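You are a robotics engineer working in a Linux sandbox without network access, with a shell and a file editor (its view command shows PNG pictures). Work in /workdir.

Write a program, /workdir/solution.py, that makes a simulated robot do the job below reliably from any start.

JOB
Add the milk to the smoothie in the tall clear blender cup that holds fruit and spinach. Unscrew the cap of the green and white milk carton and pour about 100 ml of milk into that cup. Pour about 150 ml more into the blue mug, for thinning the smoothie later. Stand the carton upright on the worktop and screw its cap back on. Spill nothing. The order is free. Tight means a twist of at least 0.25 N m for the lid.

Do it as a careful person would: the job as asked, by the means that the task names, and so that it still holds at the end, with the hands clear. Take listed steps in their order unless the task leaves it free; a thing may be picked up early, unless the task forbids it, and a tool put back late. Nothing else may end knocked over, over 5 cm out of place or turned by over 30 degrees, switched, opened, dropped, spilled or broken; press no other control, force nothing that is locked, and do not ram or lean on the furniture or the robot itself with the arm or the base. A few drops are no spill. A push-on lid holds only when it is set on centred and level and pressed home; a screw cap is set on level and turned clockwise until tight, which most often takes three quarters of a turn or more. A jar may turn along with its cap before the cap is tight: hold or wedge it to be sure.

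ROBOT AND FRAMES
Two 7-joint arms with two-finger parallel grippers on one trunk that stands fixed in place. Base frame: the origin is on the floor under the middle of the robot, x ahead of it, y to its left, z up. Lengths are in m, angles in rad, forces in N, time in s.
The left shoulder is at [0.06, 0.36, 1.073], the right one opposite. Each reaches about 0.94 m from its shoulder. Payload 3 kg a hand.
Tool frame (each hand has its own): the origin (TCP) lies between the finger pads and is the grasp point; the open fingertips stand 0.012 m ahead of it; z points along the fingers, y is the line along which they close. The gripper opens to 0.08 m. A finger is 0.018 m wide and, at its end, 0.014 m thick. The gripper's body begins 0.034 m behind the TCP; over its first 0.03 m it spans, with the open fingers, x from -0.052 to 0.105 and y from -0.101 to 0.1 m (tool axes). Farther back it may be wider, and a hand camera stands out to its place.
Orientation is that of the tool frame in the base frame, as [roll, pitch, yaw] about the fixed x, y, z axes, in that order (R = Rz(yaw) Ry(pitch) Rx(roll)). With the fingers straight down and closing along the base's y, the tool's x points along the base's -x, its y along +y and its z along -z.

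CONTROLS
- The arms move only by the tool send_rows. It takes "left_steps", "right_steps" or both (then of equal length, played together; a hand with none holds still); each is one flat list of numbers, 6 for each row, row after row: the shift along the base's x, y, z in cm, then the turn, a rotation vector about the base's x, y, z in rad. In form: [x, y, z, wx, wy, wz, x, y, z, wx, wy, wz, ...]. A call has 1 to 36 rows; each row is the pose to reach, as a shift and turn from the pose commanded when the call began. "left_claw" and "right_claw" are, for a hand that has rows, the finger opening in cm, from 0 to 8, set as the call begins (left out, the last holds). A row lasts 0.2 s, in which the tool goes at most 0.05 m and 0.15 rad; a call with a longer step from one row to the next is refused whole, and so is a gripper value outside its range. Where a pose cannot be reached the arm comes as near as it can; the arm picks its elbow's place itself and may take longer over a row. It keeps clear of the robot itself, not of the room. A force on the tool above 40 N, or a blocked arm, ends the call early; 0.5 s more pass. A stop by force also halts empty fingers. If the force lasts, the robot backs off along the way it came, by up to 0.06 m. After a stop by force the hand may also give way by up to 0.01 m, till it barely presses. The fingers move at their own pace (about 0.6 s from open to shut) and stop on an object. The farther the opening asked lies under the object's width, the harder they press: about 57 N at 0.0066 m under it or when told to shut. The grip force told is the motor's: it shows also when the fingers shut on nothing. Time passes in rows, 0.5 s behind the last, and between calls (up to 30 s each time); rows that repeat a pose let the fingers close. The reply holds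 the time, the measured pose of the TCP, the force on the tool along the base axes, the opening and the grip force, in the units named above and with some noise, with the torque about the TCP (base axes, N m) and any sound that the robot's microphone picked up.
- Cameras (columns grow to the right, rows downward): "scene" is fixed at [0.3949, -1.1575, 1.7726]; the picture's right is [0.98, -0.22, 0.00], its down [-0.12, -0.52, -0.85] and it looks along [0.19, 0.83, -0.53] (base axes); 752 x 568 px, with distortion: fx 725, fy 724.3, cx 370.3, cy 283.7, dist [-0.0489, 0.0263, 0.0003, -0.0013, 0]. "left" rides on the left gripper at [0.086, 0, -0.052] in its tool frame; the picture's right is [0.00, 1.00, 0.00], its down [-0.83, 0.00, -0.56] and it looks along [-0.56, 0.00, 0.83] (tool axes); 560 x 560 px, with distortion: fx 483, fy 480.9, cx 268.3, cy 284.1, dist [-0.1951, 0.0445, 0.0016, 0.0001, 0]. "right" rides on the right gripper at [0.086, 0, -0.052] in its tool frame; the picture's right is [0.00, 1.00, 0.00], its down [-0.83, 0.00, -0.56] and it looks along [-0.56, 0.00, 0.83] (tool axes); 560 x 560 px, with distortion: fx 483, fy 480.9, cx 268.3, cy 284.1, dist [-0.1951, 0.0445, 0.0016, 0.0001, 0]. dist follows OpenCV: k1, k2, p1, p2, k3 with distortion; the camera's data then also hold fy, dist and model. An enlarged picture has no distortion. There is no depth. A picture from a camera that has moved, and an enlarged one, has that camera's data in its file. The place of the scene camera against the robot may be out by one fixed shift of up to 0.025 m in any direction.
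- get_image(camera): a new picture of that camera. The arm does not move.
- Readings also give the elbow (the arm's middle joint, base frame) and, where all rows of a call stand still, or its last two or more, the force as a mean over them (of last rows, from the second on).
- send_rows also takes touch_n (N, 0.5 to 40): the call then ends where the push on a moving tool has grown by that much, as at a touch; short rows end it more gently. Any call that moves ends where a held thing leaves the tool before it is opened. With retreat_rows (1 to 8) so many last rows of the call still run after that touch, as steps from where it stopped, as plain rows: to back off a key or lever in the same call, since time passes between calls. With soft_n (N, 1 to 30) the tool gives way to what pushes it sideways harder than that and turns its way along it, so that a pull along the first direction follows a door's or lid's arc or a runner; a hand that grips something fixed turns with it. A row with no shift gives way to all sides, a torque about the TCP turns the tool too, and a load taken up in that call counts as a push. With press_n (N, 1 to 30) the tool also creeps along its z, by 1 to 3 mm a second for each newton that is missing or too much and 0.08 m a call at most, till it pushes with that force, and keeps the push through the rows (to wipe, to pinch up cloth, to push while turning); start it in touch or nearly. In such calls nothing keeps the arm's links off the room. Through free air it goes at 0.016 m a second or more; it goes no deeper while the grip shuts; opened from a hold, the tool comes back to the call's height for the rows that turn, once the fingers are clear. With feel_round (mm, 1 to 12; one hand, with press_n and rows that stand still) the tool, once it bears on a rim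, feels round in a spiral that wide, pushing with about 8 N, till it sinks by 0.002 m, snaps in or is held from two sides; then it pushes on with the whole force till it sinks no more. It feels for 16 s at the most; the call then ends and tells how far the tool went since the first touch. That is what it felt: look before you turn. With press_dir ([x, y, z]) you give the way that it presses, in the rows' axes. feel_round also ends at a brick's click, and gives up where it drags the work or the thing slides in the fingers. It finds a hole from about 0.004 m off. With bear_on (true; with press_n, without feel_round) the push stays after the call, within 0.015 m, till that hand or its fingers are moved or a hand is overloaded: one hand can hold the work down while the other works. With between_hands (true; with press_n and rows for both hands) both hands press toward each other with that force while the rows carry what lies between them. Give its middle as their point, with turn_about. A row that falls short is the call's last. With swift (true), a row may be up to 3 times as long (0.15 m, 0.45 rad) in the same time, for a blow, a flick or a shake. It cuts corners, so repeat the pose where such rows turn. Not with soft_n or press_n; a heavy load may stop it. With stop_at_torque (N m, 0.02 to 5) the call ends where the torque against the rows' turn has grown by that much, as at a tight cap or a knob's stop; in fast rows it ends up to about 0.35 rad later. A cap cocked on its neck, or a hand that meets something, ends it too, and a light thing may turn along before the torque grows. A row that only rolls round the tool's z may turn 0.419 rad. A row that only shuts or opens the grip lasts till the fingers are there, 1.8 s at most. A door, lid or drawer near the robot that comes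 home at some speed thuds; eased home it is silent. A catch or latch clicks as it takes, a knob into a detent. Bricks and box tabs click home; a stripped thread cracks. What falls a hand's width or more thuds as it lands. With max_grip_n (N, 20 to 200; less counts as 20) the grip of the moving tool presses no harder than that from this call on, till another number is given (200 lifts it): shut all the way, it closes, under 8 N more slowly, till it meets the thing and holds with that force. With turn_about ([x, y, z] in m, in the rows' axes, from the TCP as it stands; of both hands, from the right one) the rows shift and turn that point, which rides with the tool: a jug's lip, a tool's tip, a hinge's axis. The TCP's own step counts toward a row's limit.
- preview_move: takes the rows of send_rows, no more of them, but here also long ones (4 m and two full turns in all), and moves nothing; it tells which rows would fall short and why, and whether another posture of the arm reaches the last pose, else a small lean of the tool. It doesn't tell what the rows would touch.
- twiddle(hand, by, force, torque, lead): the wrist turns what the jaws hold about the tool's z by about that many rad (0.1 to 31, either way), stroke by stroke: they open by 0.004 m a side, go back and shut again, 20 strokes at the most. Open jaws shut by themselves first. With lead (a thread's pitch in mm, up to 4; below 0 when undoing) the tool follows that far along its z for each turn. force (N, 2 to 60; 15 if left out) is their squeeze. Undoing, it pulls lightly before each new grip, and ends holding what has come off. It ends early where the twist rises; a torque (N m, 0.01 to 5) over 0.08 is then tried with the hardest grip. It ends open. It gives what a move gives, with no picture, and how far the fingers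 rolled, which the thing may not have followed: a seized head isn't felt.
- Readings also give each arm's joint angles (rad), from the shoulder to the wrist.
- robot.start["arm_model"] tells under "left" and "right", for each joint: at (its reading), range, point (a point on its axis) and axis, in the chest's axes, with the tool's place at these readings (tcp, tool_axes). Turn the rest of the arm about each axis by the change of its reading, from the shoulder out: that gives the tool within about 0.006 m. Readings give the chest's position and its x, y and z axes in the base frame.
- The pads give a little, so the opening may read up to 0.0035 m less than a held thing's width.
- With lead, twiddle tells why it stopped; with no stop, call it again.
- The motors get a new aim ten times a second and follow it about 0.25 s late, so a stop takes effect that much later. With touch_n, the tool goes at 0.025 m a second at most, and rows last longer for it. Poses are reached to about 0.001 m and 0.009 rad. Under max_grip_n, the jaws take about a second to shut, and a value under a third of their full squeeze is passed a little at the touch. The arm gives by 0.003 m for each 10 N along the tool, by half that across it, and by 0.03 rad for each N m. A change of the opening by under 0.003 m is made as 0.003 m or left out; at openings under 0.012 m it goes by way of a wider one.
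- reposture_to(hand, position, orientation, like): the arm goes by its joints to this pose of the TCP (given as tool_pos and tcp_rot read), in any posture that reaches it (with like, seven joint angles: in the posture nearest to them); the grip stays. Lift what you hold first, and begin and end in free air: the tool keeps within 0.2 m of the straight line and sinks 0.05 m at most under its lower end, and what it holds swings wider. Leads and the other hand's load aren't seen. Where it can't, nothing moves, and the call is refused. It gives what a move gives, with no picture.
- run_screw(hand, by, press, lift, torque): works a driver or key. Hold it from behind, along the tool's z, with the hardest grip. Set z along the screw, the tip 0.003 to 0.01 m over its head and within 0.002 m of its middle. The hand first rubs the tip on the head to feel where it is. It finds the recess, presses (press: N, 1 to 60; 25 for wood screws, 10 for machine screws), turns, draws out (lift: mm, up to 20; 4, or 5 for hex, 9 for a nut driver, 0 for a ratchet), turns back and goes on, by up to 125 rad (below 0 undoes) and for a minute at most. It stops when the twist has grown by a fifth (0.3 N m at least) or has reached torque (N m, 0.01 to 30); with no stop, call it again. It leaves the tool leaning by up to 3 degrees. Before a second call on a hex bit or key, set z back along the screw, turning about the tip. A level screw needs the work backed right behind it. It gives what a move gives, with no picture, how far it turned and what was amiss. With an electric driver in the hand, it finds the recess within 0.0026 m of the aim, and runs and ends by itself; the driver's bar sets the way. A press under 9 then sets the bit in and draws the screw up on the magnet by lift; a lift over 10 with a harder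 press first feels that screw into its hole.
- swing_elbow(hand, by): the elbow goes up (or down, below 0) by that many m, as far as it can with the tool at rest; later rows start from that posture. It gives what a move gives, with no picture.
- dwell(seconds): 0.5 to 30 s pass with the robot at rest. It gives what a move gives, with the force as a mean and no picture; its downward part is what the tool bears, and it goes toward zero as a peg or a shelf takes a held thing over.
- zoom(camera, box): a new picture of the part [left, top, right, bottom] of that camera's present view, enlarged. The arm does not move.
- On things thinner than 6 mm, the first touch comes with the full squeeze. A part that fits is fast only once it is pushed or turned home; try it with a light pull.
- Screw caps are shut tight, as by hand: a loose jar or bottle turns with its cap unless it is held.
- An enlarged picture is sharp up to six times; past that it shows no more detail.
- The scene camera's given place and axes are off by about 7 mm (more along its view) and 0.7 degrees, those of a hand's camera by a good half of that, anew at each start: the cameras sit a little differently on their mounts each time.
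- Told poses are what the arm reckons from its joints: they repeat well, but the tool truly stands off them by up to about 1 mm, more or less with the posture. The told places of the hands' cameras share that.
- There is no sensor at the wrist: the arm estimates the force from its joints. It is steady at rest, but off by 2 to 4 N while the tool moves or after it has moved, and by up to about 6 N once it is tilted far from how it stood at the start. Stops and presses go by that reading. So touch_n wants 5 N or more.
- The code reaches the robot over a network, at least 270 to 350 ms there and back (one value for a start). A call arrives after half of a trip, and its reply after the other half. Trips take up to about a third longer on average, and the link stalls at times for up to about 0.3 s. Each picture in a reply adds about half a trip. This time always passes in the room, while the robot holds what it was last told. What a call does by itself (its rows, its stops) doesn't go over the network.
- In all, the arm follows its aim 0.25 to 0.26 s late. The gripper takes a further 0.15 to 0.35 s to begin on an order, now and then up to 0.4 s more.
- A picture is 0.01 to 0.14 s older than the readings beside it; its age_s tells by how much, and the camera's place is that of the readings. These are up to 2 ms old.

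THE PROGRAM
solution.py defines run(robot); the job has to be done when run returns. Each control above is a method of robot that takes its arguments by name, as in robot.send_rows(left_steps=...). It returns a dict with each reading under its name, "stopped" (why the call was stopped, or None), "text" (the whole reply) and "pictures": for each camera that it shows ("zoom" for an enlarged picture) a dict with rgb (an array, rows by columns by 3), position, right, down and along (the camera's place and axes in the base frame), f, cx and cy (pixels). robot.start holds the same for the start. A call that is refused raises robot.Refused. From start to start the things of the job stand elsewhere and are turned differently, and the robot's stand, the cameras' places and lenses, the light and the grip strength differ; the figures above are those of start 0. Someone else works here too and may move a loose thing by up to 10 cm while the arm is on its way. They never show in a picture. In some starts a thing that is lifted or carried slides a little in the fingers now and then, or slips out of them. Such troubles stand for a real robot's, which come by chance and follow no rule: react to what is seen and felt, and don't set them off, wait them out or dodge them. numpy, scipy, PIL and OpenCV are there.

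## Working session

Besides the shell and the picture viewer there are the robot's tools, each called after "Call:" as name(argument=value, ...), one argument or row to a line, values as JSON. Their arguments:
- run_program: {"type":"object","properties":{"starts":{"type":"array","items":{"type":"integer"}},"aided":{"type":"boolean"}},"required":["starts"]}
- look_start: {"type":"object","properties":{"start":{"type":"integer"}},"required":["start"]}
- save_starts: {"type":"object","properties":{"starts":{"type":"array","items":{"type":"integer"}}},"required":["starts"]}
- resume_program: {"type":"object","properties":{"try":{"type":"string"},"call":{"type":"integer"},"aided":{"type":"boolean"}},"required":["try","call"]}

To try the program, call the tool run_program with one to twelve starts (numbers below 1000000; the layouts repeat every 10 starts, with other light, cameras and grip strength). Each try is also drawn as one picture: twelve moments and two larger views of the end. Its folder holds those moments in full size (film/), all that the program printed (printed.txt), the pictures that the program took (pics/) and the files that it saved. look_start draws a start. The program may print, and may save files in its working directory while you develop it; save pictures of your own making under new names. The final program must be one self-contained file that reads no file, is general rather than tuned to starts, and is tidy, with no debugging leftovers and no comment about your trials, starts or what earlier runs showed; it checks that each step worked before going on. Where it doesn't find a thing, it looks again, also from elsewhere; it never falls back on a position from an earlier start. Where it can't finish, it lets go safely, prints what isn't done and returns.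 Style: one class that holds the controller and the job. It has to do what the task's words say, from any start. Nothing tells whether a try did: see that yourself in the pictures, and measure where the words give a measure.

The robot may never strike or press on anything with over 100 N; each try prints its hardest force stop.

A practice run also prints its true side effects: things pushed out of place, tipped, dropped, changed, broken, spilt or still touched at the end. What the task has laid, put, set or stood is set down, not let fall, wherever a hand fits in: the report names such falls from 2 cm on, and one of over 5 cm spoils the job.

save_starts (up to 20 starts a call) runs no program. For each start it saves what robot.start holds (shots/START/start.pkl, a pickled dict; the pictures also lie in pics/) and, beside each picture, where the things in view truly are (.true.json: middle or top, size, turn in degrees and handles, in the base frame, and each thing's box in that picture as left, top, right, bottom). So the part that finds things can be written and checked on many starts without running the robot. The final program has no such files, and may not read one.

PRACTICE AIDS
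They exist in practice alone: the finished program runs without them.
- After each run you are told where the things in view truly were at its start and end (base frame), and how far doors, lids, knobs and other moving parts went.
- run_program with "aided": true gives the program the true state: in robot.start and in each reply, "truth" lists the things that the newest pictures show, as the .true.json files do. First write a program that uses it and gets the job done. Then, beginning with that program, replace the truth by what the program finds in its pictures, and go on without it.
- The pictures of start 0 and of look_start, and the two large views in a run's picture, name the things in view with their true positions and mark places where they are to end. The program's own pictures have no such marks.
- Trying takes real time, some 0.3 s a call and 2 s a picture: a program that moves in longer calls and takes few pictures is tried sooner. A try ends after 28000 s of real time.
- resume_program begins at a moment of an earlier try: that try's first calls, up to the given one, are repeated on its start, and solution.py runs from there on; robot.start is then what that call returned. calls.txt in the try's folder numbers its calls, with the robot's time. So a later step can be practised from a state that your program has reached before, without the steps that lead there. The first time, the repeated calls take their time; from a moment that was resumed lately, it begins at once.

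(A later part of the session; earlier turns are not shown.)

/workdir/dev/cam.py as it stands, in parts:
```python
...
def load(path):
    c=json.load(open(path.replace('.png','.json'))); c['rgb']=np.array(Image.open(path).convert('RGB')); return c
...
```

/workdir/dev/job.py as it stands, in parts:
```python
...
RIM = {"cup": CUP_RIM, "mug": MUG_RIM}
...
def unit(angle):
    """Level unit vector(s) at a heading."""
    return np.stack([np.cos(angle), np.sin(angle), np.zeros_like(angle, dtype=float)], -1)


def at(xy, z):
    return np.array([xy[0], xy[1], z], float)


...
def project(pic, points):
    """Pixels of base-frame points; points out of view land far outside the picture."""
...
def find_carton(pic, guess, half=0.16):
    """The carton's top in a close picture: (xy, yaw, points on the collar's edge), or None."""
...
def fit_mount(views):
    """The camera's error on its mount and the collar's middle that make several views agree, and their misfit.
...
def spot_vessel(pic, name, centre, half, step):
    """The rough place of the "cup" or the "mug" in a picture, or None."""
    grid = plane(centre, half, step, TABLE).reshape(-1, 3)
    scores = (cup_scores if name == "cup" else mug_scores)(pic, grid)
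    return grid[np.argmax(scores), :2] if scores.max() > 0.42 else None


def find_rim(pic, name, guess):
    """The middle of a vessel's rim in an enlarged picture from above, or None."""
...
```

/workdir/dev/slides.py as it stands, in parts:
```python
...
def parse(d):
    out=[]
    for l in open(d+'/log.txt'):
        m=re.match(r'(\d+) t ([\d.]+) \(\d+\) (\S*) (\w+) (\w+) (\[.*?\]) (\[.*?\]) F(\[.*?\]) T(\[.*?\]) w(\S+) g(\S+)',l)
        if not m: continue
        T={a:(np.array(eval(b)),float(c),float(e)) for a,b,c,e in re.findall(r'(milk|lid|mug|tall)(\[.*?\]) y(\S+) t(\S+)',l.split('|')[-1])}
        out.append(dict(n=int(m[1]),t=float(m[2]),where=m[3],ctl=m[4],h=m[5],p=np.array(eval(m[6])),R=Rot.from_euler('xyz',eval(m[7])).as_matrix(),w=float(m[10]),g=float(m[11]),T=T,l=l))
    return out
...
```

View /tmp/a.png

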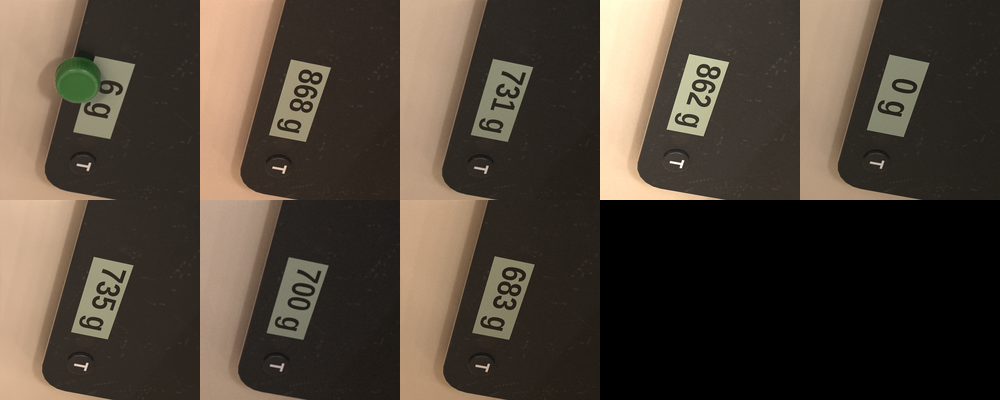

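```bash
cd /workdir/dev; cat > show.py <<'E'
import sys,re,numpy as np
from slides import parse
d='../runs/'+sys.argv[1]; a,b=int(sys.argv[2]),int(sys.argv[3]); hand=sys.argv[4] if len(sys.argv)>4 else None
for c in parse(d):
    if a<=c['n']<=b and hand in(None,c['h']):
        q=c['l'].split(' q')[1].split(']')[0]+']'; ex=c['l'].split(' q')[1].split(']',1)[1].split('|')[0]
        ex=re.sub(r'"\w+ joints allow.*?\]','',ex); ex=re.sub(r"[{}']|out of reach, approached as far as the arm can|\(1 is at the shoulder\)",'',ex).strip()[:110]
        print(c['n'],c['where'].replace('/travel','').replace('/<genexpr>','')[:22],c['h'][0],np.round(c['p'],3).tolist(),q.replace(' ',''),ex)
E
python3 show.py 007_start32 33 67 left; echo; python3 show.py 007_start33 61 71 left; echo;  python3 show.py 007_start36 61 74 left; echo; python3 show.py 007_start31 33 62 left;  echo; python3 show.py 007_start37 1 26 right
```

```text
33 go/unscrew l [0.574, -0.001, 1.138] [0.48,0.22,0.14,1.62,-0.03,1.31,0.63] 
34 go/unscrew l [0.574, 0.0, 1.147] [0.52,0.21,0.11,1.6,-0.02,1.33,1.68] stopped: it has come off its thread and is still held, fingers rolled: -7.33, strokes: 3
35 unscrew l [0.574, 0.0, 1.188] [0.52,0.22,0.11,1.49,-0.02,1.44,1.68] 
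36 roll_wrist l [0.574, -0.0, 1.188] [0.45,0.22,0.19,1.49,-0.04,1.44,0.65] 
37 move_watcher l [0.652, 0.157, 1.22] [0.26,0.04,0.08,1.71,-0.0,1.14,0.0] 
40 move_watcher l [0.76, 0.278, 1.098] [0.0,0.39,-0.03,1.57,0.71,1.12,-1.63] 
48 move_watcher l [0.675, 0.457, 1.225] [-0.13,0.2,-0.04,1.43,0.01,1.5,-3.04] 
57 screw_on l [0.553, -0.0, 1.195] [0.39,0.16,0.27,1.55,-0.04,1.44,0.66] 
59 screw_on l [0.576, -0.0, 1.152] [0.38,0.22,0.26,1.58,-0.06,1.35,0.64] 
60 go/screw_on l [0.575, -0.0, 1.146] [0.38,0.22,0.26,1.59,-0.06,1.34,0.64] 
61 go/screw_on l [0.574, 0.0, 1.139] [0.26,0.22,0.39,1.62,-0.08,1.31,-1.07] stopped: the twist at the wrist rose to the torque asked for, fingers rolled: 5.428, strokes: 4
62 screw_on l [0.574, 0.0, 1.174] [0.26,0.22,0.39,1.54,-0.08,1.39,-1.07] 
63 roll_wrist l [0.574, 0.0, 1.174] [0.12,0.24,0.57,1.53,-0.12,1.4,-3.01] 
67 go_to_lookout l [0.473, 0.136, 1.317] [-0.08,1.52,2.76,1.56,-1.6,2.78,-3.65] left hand : row 16 (row 16: joint 7 at its end ; short by 0.016 m and 0.105 rad),

61 go/screw_on l [0.545, -0.079, 1.142] [0.48,0.32,0.3,1.48,-0.1,1.36,0.8] 
62 go/screw_on l [0.545, -0.08, 1.138] [0.35,0.34,0.47,1.48,-0.16,1.36,-0.87] stopped: the twist at the wrist rose to the torque asked for, fingers rolled: 4.59, strokes: 4
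63 screw_on l [0.545, -0.08, 1.174] [0.36,0.34,0.48,1.39,-0.16,1.45,-0.88] 
64 roll_wrist l [0.545, -0.08, 1.173] [0.32,0.35,0.53,1.39,-0.18,1.45,-1.31] 
68 go_to_lookout l [0.39, 0.251, 1.431] [-0.09,-0.51,0.24,1.61,0.11,1.92,0.18] 
70 move_watcher l [0.566, 0.031, 1.104] [0.11,0.17,0.5,1.79,-0.08,1.2,0.12] 
71 carry l [0.567, 0.029, 1.083] [0.1,0.18,0.5,1.84,-0.07,1.13,0.1] stopped: stopped in row 3 (left hand): the force on the tool passed its limit at 40 N (the readings are from a

61 go/screw_on l [0.569, 0.0, 1.144] [0.24,0.21,0.42,1.63,-0.09,1.32,0.68] 
62 go/screw_on l [0.568, 0.0, 1.14] [0.13,0.21,0.54,1.65,-0.12,1.29,-1.52] stopped: the twist at the wrist rose to the torque asked for, fingers rolled: 6.301, strokes: 4
63 screw_on l [0.568, 0.0, 1.174] [0.14,0.21,0.54,1.57,-0.11,1.38,-1.52] 
64 roll_wrist l [0.568, 0.001, 1.175] [0.13,0.21,0.55,1.57,-0.11,1.38,-1.7] 
68 go_to_lookout l [0.39, 0.25, 1.43] [-0.27,-0.54,0.34,1.61,0.18,1.93,0.1] 
70 move_watcher l [0.537, 0.001, 1.223] [-0.31,-0.04,0.99,1.76,-0.14,1.2,0.72] 
71 carry l [0.556, 0.001, 1.15] [-0.29,0.07,0.98,1.88,-0.26,1.03,0.79] 
72 weigh/carry l [0.568, 0.002, 1.108] [-0.26,0.15,0.95,1.92,-0.35,0.96,0.86] 
73 weigh/carry/set_claw l [0.568, 0.002, 1.108] [-0.26,0.15,0.95,1.92,-0.36,0.96,0.86] 
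74 weigh/carry l [0.544, 0.018, 1.176] [-0.3,-0.05,0.94,1.9,-0.13,1.07,0.69] stopped: stopped in row 5 (left hand): the held thing left the tool; the commanded pose is now the measured on

33 go/unscrew l [0.568, 0.0, 1.147] [0.5,0.2,0.13,1.61,-0.03,1.34,1.68] stopped: it has come off its thread and is still held, fingers rolled: -7.33, strokes: 3
34 unscrew l [0.568, -0.0, 1.187] [0.5,0.2,0.13,1.51,-0.03,1.44,1.68] 
35 roll_wrist l [0.568, -0.0, 1.187] [0.44,0.2,0.2,1.51,-0.04,1.44,0.66] 
36 move_watcher l [0.715, 0.112, 1.22] [0.25,0.31,0.14,1.35,-0.05,1.24,0.02] 
39 move_watcher l [0.812, 0.228, 1.097] [-0.13,0.59,0.25,1.3,0.53,1.1,-1.44] 
41 go_to_lookout l [0.39, 0.25, 1.43] [-0.17,-0.52,0.28,1.62,0.14,1.92,0.14] 
43 move_watcher l [0.709, 0.111, 1.22] [-0.01,0.31,0.47,1.38,-0.17,1.23,0.09] 
46 move_watcher l [0.813, 0.228, 1.097] [-0.38,0.67,0.62,1.3,0.28,1.06,-1.33] 
48 go_to_lookout l [0.389, 0.25, 1.43] [-0.59,-0.61,0.48,1.6,0.31,1.97,-0.03] 
50 move_watcher l [0.715, 0.112, 1.22] [-0.36,0.45,0.96,1.34,-0.42,1.29,0.21] 
53 move_watcher l [0.812, 0.229, 1.098] [-0.66,0.92,1.15,1.3,-0.26,1.06,-1.07] 
61 move_watcher l [0.677, 0.364, 1.226] [-0.99,0.46,1.3,1.41,-0.47,1.6,-1.39] 

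3 go_to_lookout r [0.39, -0.27, 1.43] [0.07,-0.5,0.12,1.63,0.04,1.92,0.2] 
5 sight_carton r [0.736, -0.352, 1.22] [0.07,0.44,-0.09,1.08,0.04,1.63,-1.93] 
7 sight_carton r [0.731, -0.347, 1.22] [0.2,0.43,-0.25,1.11,0.1,1.62,-0.38] 
9 sight_carton r [0.729, -0.348, 1.168] [0.21,0.38,-0.25,1.32,0.09,1.46,-0.39] 
11 sight_carton r [0.741, -0.343, 1.22] [0.05,0.41,-0.04,1.13,0.02,1.55,-1.92] 
13 sight_carton r [0.731, -0.346, 1.22] [0.21,0.43,-0.27,1.11,0.1,1.62,-0.39] 
15 sight_carton r [0.729, -0.349, 1.168] [0.22,0.38,-0.27,1.32,0.1,1.45,-0.39] 
17 carry_by_top r [0.729, -0.348, 1.162] [0.23,0.37,-0.27,1.34,0.1,1.44,-0.39] 
18 take_carton/carry_by_t r [0.73, -0.346, 1.107] [0.23,0.38,-0.26,1.48,0.1,1.31,-0.4] 
19 take_carton/carry_by_t r [0.73, -0.346, 1.107] [0.23,0.38,-0.26,1.48,0.1,1.31,-0.4] 
21 carry_by_top r [0.729, -0.346, 1.123] [0.22,0.37,-0.26,1.44,0.1,1.34,-0.4] 
22 carry_by_top r [0.608, 0.0, 1.123] [0.68,0.31,-0.12,1.52,0.04,1.31,0.55] 
23 f/lower_carton r [0.607, 0.001, 1.108] [0.68,0.32,-0.12,1.55,0.04,1.27,0.56] 
24 take_carton/carry_by_t r [0.607, 0.001, 1.108] [0.68,0.32,-0.12,1.55,0.04,1.27,0.56] 
25 carry_by_top r [0.607, 0.0, 1.175] [0.68,0.31,-0.12,1.38,0.04,1.44,0.56] 
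26 take_carton r [0.607, -0.215, 1.191] [0.39,-0.01,-0.17,1.78,0.1,1.35,-1.37] 
```

```bash
cd /workdir/runs; grep -h "^7[234] " 007_start36/log.txt | sed 's/ q\[[^]]*\]//; s/mug.*//' | cut -c1-420; grep -h "^7[2345] " 007_start34/log.txt | sed 's/ q\[[^]]*\]//; s/mug.*//;s/{.*}//' | cut -c1-300; grep -n "sound\|thud\|heard" 007_start36/calls.txt | head -3; sed -n '73,75p' 007_start36/calls.txt | cut -c1-400
cd ../dev; cat > ev.py <<'E'
import pickle,glob,re,numpy as np,warnings,job
from job import *
warnings.filterwarnings('ignore')
np.set_printoptions(precision=1,suppress=True,linewidth=220)
def pics(d,pat): return [(f,pickle.load(open(f,'rb'))) for f in sorted(glob.glob(d+'/*'+pat+'.pkl'))]
def true(c,n):
    t=c['truth'].get({'cup':'tall blender cup','carton':'milk carton'}.get(n,n))
    if t is None: return None
    return np.array(t['centre'][:2])-(0.019*unit(np.radians(t['yaw']))[:2] if n=='mug' else 0)
E
python3 - <<'E'
from ev import *
for d in sorted(glob.glob('../runs/007*')):
    out=d[-2:]
    P=pics(d,'sight_carton_*')
    for i in range(0,len(P),3):
        V=[(c,find_carton(c,true(c,'carton'))[2]) for f,c in P[i:i+3]]; e,xy,m=fit_mount(V)
        out+=' | %s n%s e%s err%s m%.2f'%(P[i][0][-9:-4],[len(v[1]) for v in V],1e3*e[:3],1e3*(xy-true(P[i][1],'carton')),1e3*m)
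    print(out)
for d in sorted(glob.glob('../runs/007*')):
    out=d[-2:]
    for f,c in pics(d,'measure_vessel_zoom'):
        for n in('cup','mug'):
            t=true(c,n)
            if t is not None and np.all(abs(project(c,at(t,RIM[n]))-280)<150):
                r=find_rim(c,n,t); out+=' %s %s'%(n,r if r is None else 1e3*(r-t))
    for f,c in pics(d,'cup_drift_left'):
        t=true(c,'cup'); r=spot_vessel(c,'cup',t,0.14,0.004); out+=' drift %s'%(r if r is None else 1e3*(r-t))
    print(out)
E
```

```text
72 t 217.0 (3) weigh/carry/<genexpr> send_rows left [0.5679, 0.0018, 1.1079] [3.14, 0.263, -3.138] F[-1.9, -1.4, 2.1] T[0.08, -0.17, 0.18] w0.0799 g0.1 {"left joints allow a turn about the tool's z of": [4.887, -1.222]} | milk[0.568, -0.001, 1.016] y-90.0 t0 lid[0.568, -0.001, 1.131] y-98.0 t0 
73 t 218.9 (5) weigh/carry/set_claw send_rows left [0.5679, 0.0017, 1.108] [3.14, 0.263, -3.138] F[-0.7, -0.8, 4.5] T[-0.14, -0.06, 0.06] w0.0652 g58.1 {"left joints allow a turn about the tool's z of": [4.887, -1.222]} | milk[0.568, 0.001, 1.017] y-90.0 t0 lid[0.568, 0.002, 1.131] y-98.0 t0 
74 t 220.8 (3) weigh/carry/<genexpr> send_rows left [0.544, 0.0181, 1.1757] [-3.141, 0.26, 3.141] F[0.5, -0.6, 1.0] T[0.0, -0.18, 0.08] w0.0 g41.2 {'stopped': 'stopped in row 5 (left hand): the held thing left the tool; the commanded pose is now the measured one', "left joints allow a turn about the tool's z of": [4.189, -1.396], 'stopped in row 5 (left hand)': 'the held thing left the tool; the commanded pose is now
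72 t 219.9 (3) weigh/carry/<genexpr> send_rows left [0.5876, -0.0868, 1.1065] [3.14, 0.422, 3.14] F[0.1, 1.4, 0.3] T[-0.2, -0.16, 0.23] w0.08 g0.1  | milk[0.587, -0.092, 1.016] y0.0 t0 lid[0.587, -0.092, 1.131] y88.0 t0 
73 t 221.9 (5) weigh/carry/set_claw send_rows left [0.5875, -0.0873, 1.1073] [3.136, 0.419, 3.138] F[0.8, 0.8, 3.7] T[-0.11, 0.05, 0.15] w0.0645 g58.5  | milk[0.587, -0.089, 1.017] y0.0 t1 lid[0.587, -0.087, 1.131] y88.0 t1 
74 t 226.9 (13) weigh/carry/<genexpr> send_rows left [0.6673, 0.1931, 1.2455] [-3.136, 0.414, -3.082] F[-0.8, 0.7, -6.7] T[-0.12, -0.21, 0.11] w0.0643 g56.1  | milk[0.666, 0.193, 1.145] y3.0 t1 lid[0.667, 0.194, 1.26] y92.0 t1 
75 t 232.7 (19) weigh/carry/<genexpr> send_rows left [0.8699, 0.4545, 1.1449] [3.138, 0.422, -3.021] F[-0.6, 1.3, -6.9] T[-0.12, -0.22, -0.03] w0.0643 g56.3  | milk[0.869, 0.456, 1.045] y7.0 t0 lid[0.869, 0.455, 1.159] y96.0 t0 
73 218.9 s send_rows
74 220.8 s send_rows
75 228.4 s send_rows
30 | right n[58, 61, 57] e[3.5 0.2 3. ] err[-0.1  0.4] m0.14 | _left n[60, 62, 57] e[ 2.1  4.7 -0.5] err[-0.6  1.2] m0.15
31 | right n[61, 61, 50] e[-4.9 -2.5  5.5] err[-0.5  0.5] m0.20 | _left n[60, 60, 57] e[-2.3  0.2  6.5] err[ 0.1 -0.7] m0.14
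32 | right n[61, 61, 57] e[-1.5 -0.7 -2.4] err[ 0.2 -0.5] m0.23 | _left n[59, 59, 54] e[-1.2  1.5  7. ] err[ 0.3 -0.5] m0.14
33 | right n[60, 61, 56] e[4.5 1.1 2.8] err[-0.3  0.4] m0.16 | _left n[58, 61, 48] e[-0.6 -2.5  8.3] err[-0.3  0.9] m0.17
34 | right n[63, 60, 54] e[ 2.5 -0.8 -5.2] err[0.2 0.4] m0.23 | _left n[59, 60, 56] e[1.9 3.1 1. ] err[0.4 0.7] m0.19
35 | right n[58, 62, 54] e[-1.6 -3.9  2.3] err[-0.4 -0.2] m0.21 | _left n[60, 62, 54] e[ 9.2  0.1 -4.1] err[-0.1 -0.4] m0.17
36 | right n[50, 62, 56] e[ 2.6 -2.4 -0.6] err[-0.4  0.4] m0.17 | _left n[59, 60, 54] e[3.5 3.3 1.7] err[-0.7  1.1] m0.18
37 | right n[60, 60, 25] e[-7.7  0.5 -0.8] err[-1.2  0.6] m0.83 | right n[62, 60, 47] e[-4.2  1.5  6.6] err[-0.6  0.2] m0.14 | _left n[59, 61, 56] e[ 4.2  1.7 -1.9] err[ 0.2 -0.6] m0.16
38 | right n[61, 60, 55] e[ 4.2 -1.8  5.4] err[0.4 0.2] m0.14 | _left n[59, 59, 57] e[-4.1  1.4  6.8] err[ 1.  -0.1] m0.15
39 | right n[52, 57, 51] e[ 4.1 -1.9  0. ] err[-0.2  0.2] m0.19 | _left n[61, 57, 56] e[ 2.5  0.3 -3.4] err[-0.1  0.6] m0.20
30 cup [0.8 3.6] mug [-0.3  2.5] drift [  4. -12.]
31 cup [3.  1.6] cup [3.2 1.4] cup [2.7 1.8] mug [1.6 0.8] drift None drift None drift [  8. -20.]
32 cup [1.5 2.6] mug [ 1.7 -1.4] drift [  4. -16.]
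33 cup [1.9 2.7] mug [-0.8  1.9] drift [0. 4.]
34 cup [2.  2.9] mug [1.3 0.3] drift [  4. -16.]
35 cup [0.1 1.1] mug [-2.5  0.4] drift [0. 4.]
36 cup [-0.6  2.1] mug [-0.5  3. ] drift [  4. -16.]
37 cup [2.2 2.1] mug [ 2.4 -0.1] drift [12. -8.]
38 cup [2.4 1.4] mug [ 1.2 -0.2] drift [  4. -16.]
39 cup [1.4 3.3] mug [1.8 1.9] drift [  4. -12.]
```

```bash
cd /workdir/dev; python3 - <<'E'
from ev import *
rows=[]
for s in (30,31,32,34,37):
    d='../runs/007_start%d'%s; col=[]
    for k,(f,c) in enumerate(pics(d,'meter_left')):
        im=c['rgb'].copy(); n=('cup','mug')[k]; t=c['place'][n]
        for z,r in ((RIM[n],0.039),):
            for u,v in project(c,at(t,z)+r*unit(np.linspace(0,6.28,24))): cv2.circle(im,(int(u),int(v)),1,(255,0,0),-1)
        col.append(cv2.resize(im,(390,390),interpolation=cv2.INTER_AREA))
    f,c=pics(d,'screw_on_glance_left')[0]; col.append(cv2.resize(c['rgb'],(390,390),interpolation=cv2.INTER_AREA))
    rows.append(np.vstack(col))
cv2.imwrite('/tmp/a.png',np.hstack(rows)[...,::-1])
E
```

```text
Traceback (most recent call last):
  File "<stdin>", line 10, in <module>
IndexError: list index out of range
```

View /tmp/a.png

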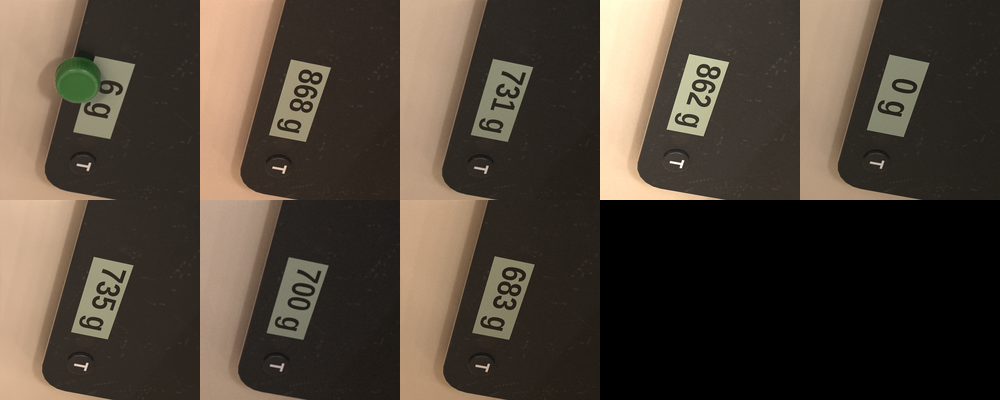

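```bash
cd /workdir; ls; ls dev; ls runs; wc -l dev/job.py; cat solution.py
```

```text
dev
mont.py
pics
runs
shots
solution.py
start0
__pycache__
base.py
cam.py
ev.py
fake.py
job.py
kin.py
show.py
slides.py
t1.py
t2.py
t3.py
t4.py
t5.py
t6.py
vis.py
wrap.py
002_start2
003_start9
004_start9
005_start9
006_start20
006_start21
006_start23
006_start24
006_start26
006_start28
007_start30
007_start31
007_start32
007_start33
007_start34
007_start35
007_start36
007_start37
007_start38
007_start39
839 dev/job.py
import sys; sys.path.insert(0,'/workdir/dev')
from wrap import *
class D(Dev):
    def meter(s,name,amount,tilts,poses): s.picture('left')
def run(robot):
    wt=[t for t in robot.start['truth'] if t['name']=='worktop'][0]['top']
    j=D(robot); go(j)
    if j.readings['t']>100 and j.grip_pose is None:
        try:
            j.travel('right',*j.side_route()[::-1])
            for n in (['mug','cup'] if wt[0]<0.82 else [])+['carton']: weigh(j,n,wt)
        except Exception as e: print('weigh',repr(e)[:150])
```

```bash
cd /workdir; sed -n 1,420p dev/job.py
```

```text
"""Pours milk from a screw-capped carton into a blender cup and a mug, then closes the carton again.

The right hand stands the carton where both hands reach it, holds it from the side and pours.
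The left hand works the cap, and its camera watches the milk rise.
"""
import time
import warnings

import cv2
import numpy as np
from scipy.ndimage import gaussian_filter1d
from scipy.optimize import least_squares
from scipy.spatial import cKDTree
from scipy.spatial.transform import Rotation, Slerp

UP = np.array([0.0, 0.0, 1.0])
QUARTER = np.pi / 2

# The things of the job (m).
TABLE = 0.9
CARTON_HALF, CARTON_TOP = 0.0345, TABLE + 0.218
COLLAR_R, COLLAR_Z = 0.0167, TABLE + 0.22
NECK_R, NECK_TOP = 0.0105, TABLE + 0.233
CAP_R, CAP_FOOT = 0.0135, TABLE + 0.225
MUG_R, MUG_GLAZE_R, MUG_INNER_R, MUG_FLOOR, MUG_RIM = 0.039, 0.0374, 0.035, TABLE + 0.006, TABLE + 0.095
CUP_R, CUP_RIM_R, CUP_RIM = 0.0475, 0.039, TABLE + 0.138
RIM = {"cup": CUP_RIM, "mug": MUG_RIM}

# The robot (m): heights of the TCP in each grip, and the arm's build.
TOP_GRIP, SIDE_GRIP, CAP_GRIP = CARTON_TOP - 0.011, TABLE + 0.125, NECK_TOP + 0.0055
WRIST_BACK, WRIST_OUT, REACH = 0.207, 0.088, 0.695
HAND_BOXES = (((-0.034, 0.034), (-0.103, 0.103), (-0.1, -0.034)),
              ((-0.052, 0.108), (-0.03, 0.03), (-0.1, -0.034)),
              ((-0.01, 0.01), (-0.055, 0.055), (-0.034, 0.012)),
              ((-0.065, 0.065), (-0.065, 0.065), (-0.29, -0.1)))
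LOOKOUTS = {"left": ((0.25, 0.0), (0.12, -0.5), (0.35, 0.45)), "right": ((-0.27, 0.0), (-0.15, 0.5), (-0.36, -0.45))}

DRY_TILT = np.radians(45)


# ---------------------------------------------------------------------------------------------- geometry

def unit(angle):
    """Level unit vector(s) at a heading."""
    return np.stack([np.cos(angle), np.sin(angle), np.zeros_like(angle, dtype=float)], -1)


def at(xy, z):
    return np.array([xy[0], xy[1], z], float)


def turn(vector):
    return Rotation.from_rotvec(vector).as_matrix()


def turn_between(first, second):
    return Rotation.from_matrix(second @ first.T).as_rotvec()


def gap(first, second):
    """Level distance between two places."""
    return float(np.hypot(first[0] - second[0], first[1] - second[1]))


def nearest_face(yaw, heading):
    """The one of a square's four directions that lies nearest to a heading."""
    return heading + (yaw - heading + QUARTER / 2) % QUARTER - QUARTER / 2


def pointing_down(yaw):
    """Tool axes with the fingers down and the camera looking toward `yaw`."""
    return turn(UP * yaw) @ np.diag([-1.0, 1.0, -1.0])


def pointing_level(yaw, roll=0.0):
    """Tool axes with the fingers toward `yaw` and the camera below; a roll tips what is held to the right."""
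    return np.c_[-UP, unit(yaw + QUARTER), unit(yaw)] @ turn(UP * roll)


def shifted(pose, shift):
    return pose[0] + shift, pose[1]


def backed(pose, distance):
    return shifted(pose, -distance * pose[1][:, 2])


def placed(pose, points):
    return pose[0] + points @ pose[1].T


def lattice(boxes, step=0.014):
    """Points that fill boxes, each given by its three ranges."""
    grids = [np.meshgrid(*(np.linspace(a, b, int((b - a) / step) + 2) for a, b in box)) for box in boxes]
    return np.concatenate([np.stack(grid, -1).reshape(-1, 3) for grid in grids])


def plane(centre, half, step, z):
    """A square grid of points on a level plane, indexed [x, y]."""
    u = np.arange(-round(half / step), round(half / step) + 1) * step
    x, y = np.meshgrid(centre[0] + u, centre[1] + u, indexing="ij")
    return np.stack([x, y, np.full_like(x, z)], -1)


def lift_needed(points, obstacles, margin=0.01):
    """How far points must rise to clear the worktop and upright cylinders (xy, radius, top)."""
    floor = np.full(len(points), TABLE)
    for xy, radius, top in obstacles:
        over = np.linalg.norm(points[:, :2] - xy, axis=1) < radius + margin
        floor[over] = np.maximum(floor[over], top)
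    return max(0.0, float(np.max(floor + margin - points[:, 2])))


def raised_clear(poses, points, obstacles, slope=0.8):
    """The path of a body, raised by gentle ramps where it would touch something."""
    places = np.array([p for p, _ in poses])
    needed = places[:, 2] + [lift_needed(placed(pose, points), obstacles) for pose in poses]
    steps = [gap(a[0], b[0]) + 0.1 * np.linalg.norm(turn_between(a[1], b[1])) for a, b in zip(poses, poses[1:])]
    way = np.r_[0, np.cumsum(steps)]
    heights = np.max(needed - slope * abs(way[:, None] - way), axis=1)
    return [(at(p, z), axes) for (p, axes), z in zip(poses, heights)]


def between(poses, marks, where):
    """Poses at the places `where` along a path whose own poses stand at the rising `marks`."""
    where = np.clip(where, marks[0], marks[-1])
    places = np.stack([np.interp(where, marks, [p[k] for p, _ in poses]) for k in range(3)], -1)
    return list(zip(places, Slerp(marks, Rotation.from_matrix([axes for _, axes in poses]))(where).as_matrix()))


# ------------------------------------------------------------------------------------------------ vision

def project(pic, points):
    """Pixels of base-frame points; points out of view land far outside the picture."""
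    d = np.asarray(points, float) - pic["position"]
    depth = d @ pic["along"]
    safe = np.maximum(depth, 1e-4)
    x, y = d @ pic["right"] / safe, d @ pic["down"] / safe
    r2 = np.minimum(x * x + y * y, 4.0)
    k1, k2, p1, p2, k3 = pic.get("dist", np.zeros(5))
    gain = 1 + k1 * r2 + k2 * r2 ** 2 + k3 * r2 ** 3
    u = x * gain + 2 * p1 * x * y + p2 * (r2 + 2 * x * x)
    v = y * gain + p1 * (r2 + 2 * y * y) + 2 * p2 * x * y
    uv = np.stack([pic["f"] * u + pic["cx"], pic.get("fy", pic["f"]) * v + pic["cy"]], -1)
    return np.where(((depth > 1e-3) & (r2 < 1.2))[..., None], uv, -1e3)


def sample(pic, layer, points, outside=np.nan):
    """Values of an image layer where the points show."""
    uv = project(pic, points).astype(np.float32)
    flat = uv.reshape(-1, 2)
    padded = np.resize(flat, (-(-len(flat) // 1024), 1024, 2))
    values = cv2.remap(layer, padded[..., 0], padded[..., 1], cv2.INTER_LINEAR, borderMode=cv2.BORDER_REPLICATE)
    values = values.ravel()[:len(flat)].reshape(uv.shape[:-1])
    seen = (uv >= 0).all(-1) & (uv[..., 0] <= layer.shape[1] - 1) & (uv[..., 1] <= layer.shape[0] - 1)
    return np.where(seen, values, outside).astype(np.float32)


def camera_axes(pic):
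    return np.c_[pic["right"], pic["down"], pic["along"]]


def remounted(pic, error):
    """The picture with its camera shifted and turned on its mount by `error` (six numbers, tool axes)."""
    axes = turn(pic["tool"] @ error[3:]) @ camera_axes(pic)
    return dict(pic, position=pic["position"] + pic["tool"] @ error[:3], **dict(zip(("right", "down", "along"), axes.T)))


def channels(pic, blur=0.7):
    return cv2.split(cv2.GaussianBlur(pic["rgb"].astype(np.float32), (0, 0), blur))


def ramp(value, low, high):
    return np.clip((value - low) / (high - low), 0, 1).astype(np.float32)


def peak(profiles, offsets):
    """Sub-sample place and height of each row's maximum."""
    profiles = np.nan_to_num(profiles, nan=-9.0)
    rows = np.arange(len(profiles))
    i = np.argmax(profiles[:, 1:-1], 1) + 1
    a, b, c = profiles[rows, i - 1], profiles[rows, i], profiles[rows, i + 1]
    shift = np.clip(0.5 * (a - c) / np.minimum(a - 2 * b + c, -1e-9), -1, 1)
    return offsets[i] + shift * (offsets[1] - offsets[0]), b


def facing_wall(pic, centres, radius, heights, spread):
    """Points on the side of upright cylinders that faces the camera, indexed [centre, height, angle]."""
    toward = pic["position"] - centres
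    heading = np.arctan2(toward[..., 1], toward[..., 0])
    spokes = unit(heading[..., None] + np.asarray(spread))[..., None, :, :]
    levels = np.asarray(heights)[:, None, None] * UP
    return centres[..., None, None, :] * [1, 1, 0] + spokes * np.reshape(radius, (-1, 1, 1)) + levels


def fit_circle(response, guess, z, radius, search, floor):
    """The level circle of known size with the strongest `response(centre, spokes, radii)`.

    Returns its middle and the points on it where the response passes `floor`, or None."""
    spokes = unit(np.radians(np.arange(0, 360, 4.0)))
    shifts = plane(guess, search, 0.0007, z).reshape(-1, 1, 3)
    votes = np.clip(np.nan_to_num(response(shifts, spokes, radius)), 0, 3 * floor).sum(1)
    middle = shifts[np.argmax(votes), 0]
    for span in (0.002, 0.0015):
        offsets = np.linspace(-span - 0.0004, span + 0.0004, 33)
        where, strength = peak(response(middle, spokes[:, None], (radius + offsets)[:, None]), offsets)
        good = (strength > floor) & (abs(where) < span)
        if good.sum() < 20:
            return None
        points = middle + spokes[good] * (radius + where[good])[:, None]
        fit = least_squares(
            lambda v: np.r_[np.linalg.norm(points[:, :2] - v[:2], axis=1) - radius - v[2], v[2]],
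            np.r_[middle[:2], 0], loss="cauchy", f_scale=0.0003, x_scale=0.001, gtol=1e-14)
        middle = at(fit.x, z)
    return middle[:2], points[abs(fit.fun[:-1]) < 0.0006]


def find_edge(pic):
    """The x of the worktop's front edge: the farthest long step from dark to light, or None."""
    xs = np.arange(0.38, 0.7, 0.002)
    x, y = np.meshgrid(xs, pic["position"][1] + np.linspace(-0.2, 0.2, 41))
    light = sample(pic, np.log(sum(channels(pic)) + 30), np.stack([x, y, np.full_like(x, TABLE)], -1))
    steps = np.median(np.nan_to_num(light[:, 4:] - light[:, :-4]), axis=0)
    return xs[2:-2][steps > 0.5 * steps.max()][-1] if steps.max() > 0.06 else None


def square_top(pic, centre, half, step=0.002):
    """The best place (score, xy, yaw) for a green square of the carton's size at the height of its top."""
    r, g, b = channels(pic)
    grid = plane(centre, half, step, CARTON_TOP)
    green = sample(pic, ramp((g - np.maximum(r, b)) / (g + 12), 0.08, 0.3), grid, 0.0)
    local = plane((0, 0), 0.07, step, 0)
    yaws = np.radians(np.arange(0, 90, 5))
    scores = []
    for yaw in yaws:
        reach = np.maximum(abs(local @ unit(yaw)), abs(local @ unit(yaw + QUARTER)))
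        inside = (reach < CARTON_HALF) & (np.linalg.norm(local, axis=-1) > 0.018)
        around = (reach > CARTON_HALF + 0.002) & (reach < CARTON_HALF + 0.012)
        kernel = inside / inside.sum() - around / around.sum()
        scores.append(cv2.filter2D(green, -1, kernel.astype(np.float32), borderType=cv2.BORDER_CONSTANT))
    k, i, j = np.unravel_index(np.argmax(scores), np.shape(scores))
    return float(scores[k][i, j]), grid[i, j, :2], yaws[k]


def paleness(pic):
    """A layer that is high on white and on the worktop, and low on green."""
    r, g, _ = channels(pic)
    return np.log((r + 8) / (g + 8))


def find_collar(pic, guess):
    """The white collar round the carton's neck: its middle and points on its edge, or None."""
    pale = paleness(pic)

    def white_to_green(centre, spokes, radii):
        inner, within, without, outer = (sample(pic, pale, centre + spokes * (radii + extra))
                                         for extra in (-0.0013, -0.0005, 0.0005, 0.002))
        return (within - without) * (inner > outer + 0.2)

    return fit_circle(white_to_green, guess, COLLAR_Z, COLLAR_R, 0.012, 0.08)


def square_yaw(pic, xy, yaw):
    """Refines the carton's turn on the edges of its top that stand against the background."""
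    pale = paleness(pic)
    along, offsets = np.linspace(-0.028, 0.028, 29), np.linspace(-0.005, 0.005, 41)
    middle = at(xy, CARTON_TOP)
    toward = pic["position"] - middle
    for span in (0.1, 0.02):
        turns = np.linspace(-span, span, 21)
        score = np.zeros(len(turns))
        for n, extra in enumerate(turns):
            for k in range(4):
                out, side = unit(yaw + extra + k * QUARTER), unit(yaw + extra + (k + 1) * QUARTER)
                if toward @ out < CARTON_HALF + 0.01:
                    points = middle + side * along[:, None, None] + out * (CARTON_HALF + offsets)[:, None]
                    profile = np.nan_to_num(sample(pic, pale, points)).mean(0)
                    score[n] += np.sum(np.maximum(profile[2:] - profile[:-2], 0) ** 2)
        yaw += peak(score[None], turns)[0][0]
    return yaw


def find_carton(pic, guess, half=0.16):
    """The carton's top in a close picture: (xy, yaw, points on the collar's edge), or None."""
    score, xy, yaw = square_top(pic, guess, half)
    collar = find_collar(pic, xy) if score > 0.35 else None
    if collar is None or len(collar[1]) < 20:
        return None
    return collar[0], square_yaw(pic, collar[0], yaw), collar[1]


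def fit_mount(views):
    """The camera's error on its mount and the collar's middle that make several views agree, and their misfit.

    Each view is a picture and the points on the collar's edge that were found in it."""
    rays = [(points - pic["position"]) @ camera_axes(pic) for pic, points in views]

    def misfits(v):
        parts = [v[:3] / 0.003, v[3:6] / 0.004]
        for (pic, _), local in zip(views, rays):
            camera = remounted(pic, v[:6])
            d = local @ camera_axes(camera).T
            points = camera["position"] + d * (COLLAR_Z - camera["position"][2]) / d[:, 2:]
            parts.append((np.linalg.norm(points[:, :2] - v[6:], axis=1) - COLLAR_R) / 0.0008)
        return np.concatenate(parts)

    fit = least_squares(misfits, np.r_[np.zeros(6), views[-1][1].mean(0)[:2]], x_scale=0.001)
    return fit.x[:6], fit.x[6:], 0.0008 * np.sqrt(np.mean(fit.fun[6:] ** 2))


def mug_blue(pic):
    r, g, b = channels(pic)
    return ramp((b - np.maximum(0.93 * r, 0.95 * g)) / (b + 12), 0.04, 0.2)


def mug_scores(pic, grid):
    """How well a blue wall under a pale opening fits at each place."""
    blue = mug_blue(pic)
    wall = facing_wall(pic, grid, MUG_R, np.linspace(TABLE + 0.02, MUG_RIM - 0.006, 4), np.linspace(-1.0, 1.0, 5))
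    opening = (grid * [1, 1, 0] + MUG_RIM * UP)[:, None] + unit(np.linspace(0, 2 * np.pi, 12, endpoint=False)) * 0.033
    return sample(pic, blue, wall, 0).mean((-1, -2)) - 1.5 * sample(pic, blue, opening, 0.3).mean(-1)


def cup_scores(pic, grid):
    """How well dark leaves over orange fruit, in a narrow column, fit at each place."""
    r, g, b = channels(pic)
    leaf = ramp((g - 0.5 * r - 0.5 * b) / (g + 12), 0.06, 0.2) * ramp((g - r) / (g + 12), -0.12, 0.0)
    fruit = ramp((r - b) / (r + 12), 0.4, 0.55)
    leaves = facing_wall(pic, grid, 0.026, TABLE + np.array([0.068, 0.08, 0.092]), np.linspace(-1.1, 1.1, 5))
    crown = facing_wall(pic, grid, 0.02, [TABLE + 0.1], np.linspace(0, 2 * np.pi, 8, endpoint=False))
    beside = facing_wall(pic, grid, 0.043, TABLE + np.array([0.06, 0.075, 0.09]), [-1.6, 1.6])
    low = facing_wall(pic, grid, 0.022, TABLE + np.array([0.012, 0.022]), np.linspace(-1.2, 1.2, 5))

    def share(layer, points):
        return sample(pic, layer, points, 0).mean((-1, -2))

    green = 0.5 * (share(leaf, leaves) + share(leaf, crown) - share(leaf, low)) - share(leaf, beside)
    return np.maximum(green, 0) * (0.5 + share(fruit, low))


def spot_vessel(pic, name, centre, half, step):
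    """The rough place of the "cup" or the "mug" in a picture, or None."""
    grid = plane(centre, half, step, TABLE).reshape(-1, 3)
    scores = (cup_scores if name == "cup" else mug_scores)(pic, grid)
    return grid[np.argmax(scores), :2] if scores.max() > 0.42 else None


def find_rim(pic, name, guess):
    """The middle of a vessel's rim in an enlarged picture from above, or None."""
    r, g, b = channels(pic, 1.0)
    warm, light = np.log((r + 8) / (b + 8)), np.log(r + g + b + 30)

    def white_to_blue(centre, spokes, radii):
        inner, outer = (sample(pic, warm, centre + spokes * (radii + extra)) for extra in (-0.0007, 0.0007))
        return inner - outer

    def dark_line(centre, spokes, radii):
        inner, line, outer = (sample(pic, light, centre + spokes * (radii + extra)) for extra in (-0.002, 0, 0.002))
        return np.minimum(inner, outer) - line

    if name == "mug":
        rim = fit_circle(white_to_blue, guess, MUG_RIM, MUG_GLAZE_R, 0.016, 0.1)
    else:
        rim = fit_circle(dark_line, guess, CUP_RIM, CUP_RIM_R, 0.016, 0.06)
    return rim[0] if rim is not None and len(rim[1]) >= 30 else None


def handle_heading(pic, xy):
    """The side of the mug on which its handle stands out."""
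    headings = np.radians(np.arange(0, 360, 5.0))
    loop = np.array([[0.047, 0.081], [0.058, 0.08], [0.068, 0.071], [0.072, 0.057], [0.068, 0.042], [0.056, 0.028]])
    points = at(xy, TABLE) + unit(headings)[:, None] * loop[:, :1] + loop[:, 1:] * UP
    circle = at(xy, 0) + unit(headings) * (MUG_R + 0.002)
    body = cv2.convexHull(np.float32(project(pic, np.r_[circle + TABLE * UP, circle + MUG_RIM * UP])))
    clear = np.array([[cv2.pointPolygonTest(body, (float(u), float(v)), False) < 0 for u, v in row]
                      for row in project(pic, points)])
    score = ((sample(pic, mug_blue(pic), points, 0.4) - 0.4) * clear).sum(1)
    return headings[np.argmax(gaussian_filter1d(score, 1.5, mode="wrap"))]


# ---------------------------------------------------------------------------------------------- the job

class MilkJob:
    """The controller of both arms, and the job's steps. A step that cannot be done raises RuntimeError."""

    def __init__(self, robot):
        self.robot = robot
        self.readings = dict(robot.start)
        self.hand_points = lattice(HAND_BOXES)
        self.shoulder, self.camera, self.mount_error = {}, {}, {}
        for hand in ("left", "right"):
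            self.shoulder[hand] = np.add(robot.start["chest position"], robot.start["arm_model"][hand]["point"][1])
            (p, axes), pic = self.pose(hand), robot.start["pictures"][hand]
            self.camera[hand] = (pic["position"] - p) @ axes, axes.T @ camera_axes(pic)
            self.mount_error[hand] = np.zeros(6)
        self.place = {}
        self.edge = self.handle = self.carton_yaw = None
        self.spot = self.spot_yaw = None
        self.grip_pose = self.load = self.lip = self.spine = None
        self.cap_axes = None

    # ------------------------------------------------------------------------------------------ motion

    def call(self, control, **arguments):
        reply = getattr(self.robot, control)(**arguments)
        self.readings.update(reply)
        return reply

    def pose(self, hand):
        axes = Rotation.from_euler("xyz", self.readings[hand + "_tcp_rot"]).as_matrix()
        return np.array(self.readings[hand + "_tool_pos"]), axes

    def send(self, hand, poses, **options):
        """Plays poses as the rows of one call; tells whether they ran without a stop."""
        start, axes = self.pose(hand)
        rows = np.ravel([np.r_[100 * (p - start), turn_between(axes, r)] for p, r in poses])
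        return not self.call("send_rows", **{hand + "_steps": rows.tolist()}, **options)["stopped"]

    def glide(self, hand, *waypoints, step=0.035, swing=0.11, **options):
        """Goes through waypoints, easing in and out, at about `step` (m) or `swing` (rad) a row."""
```

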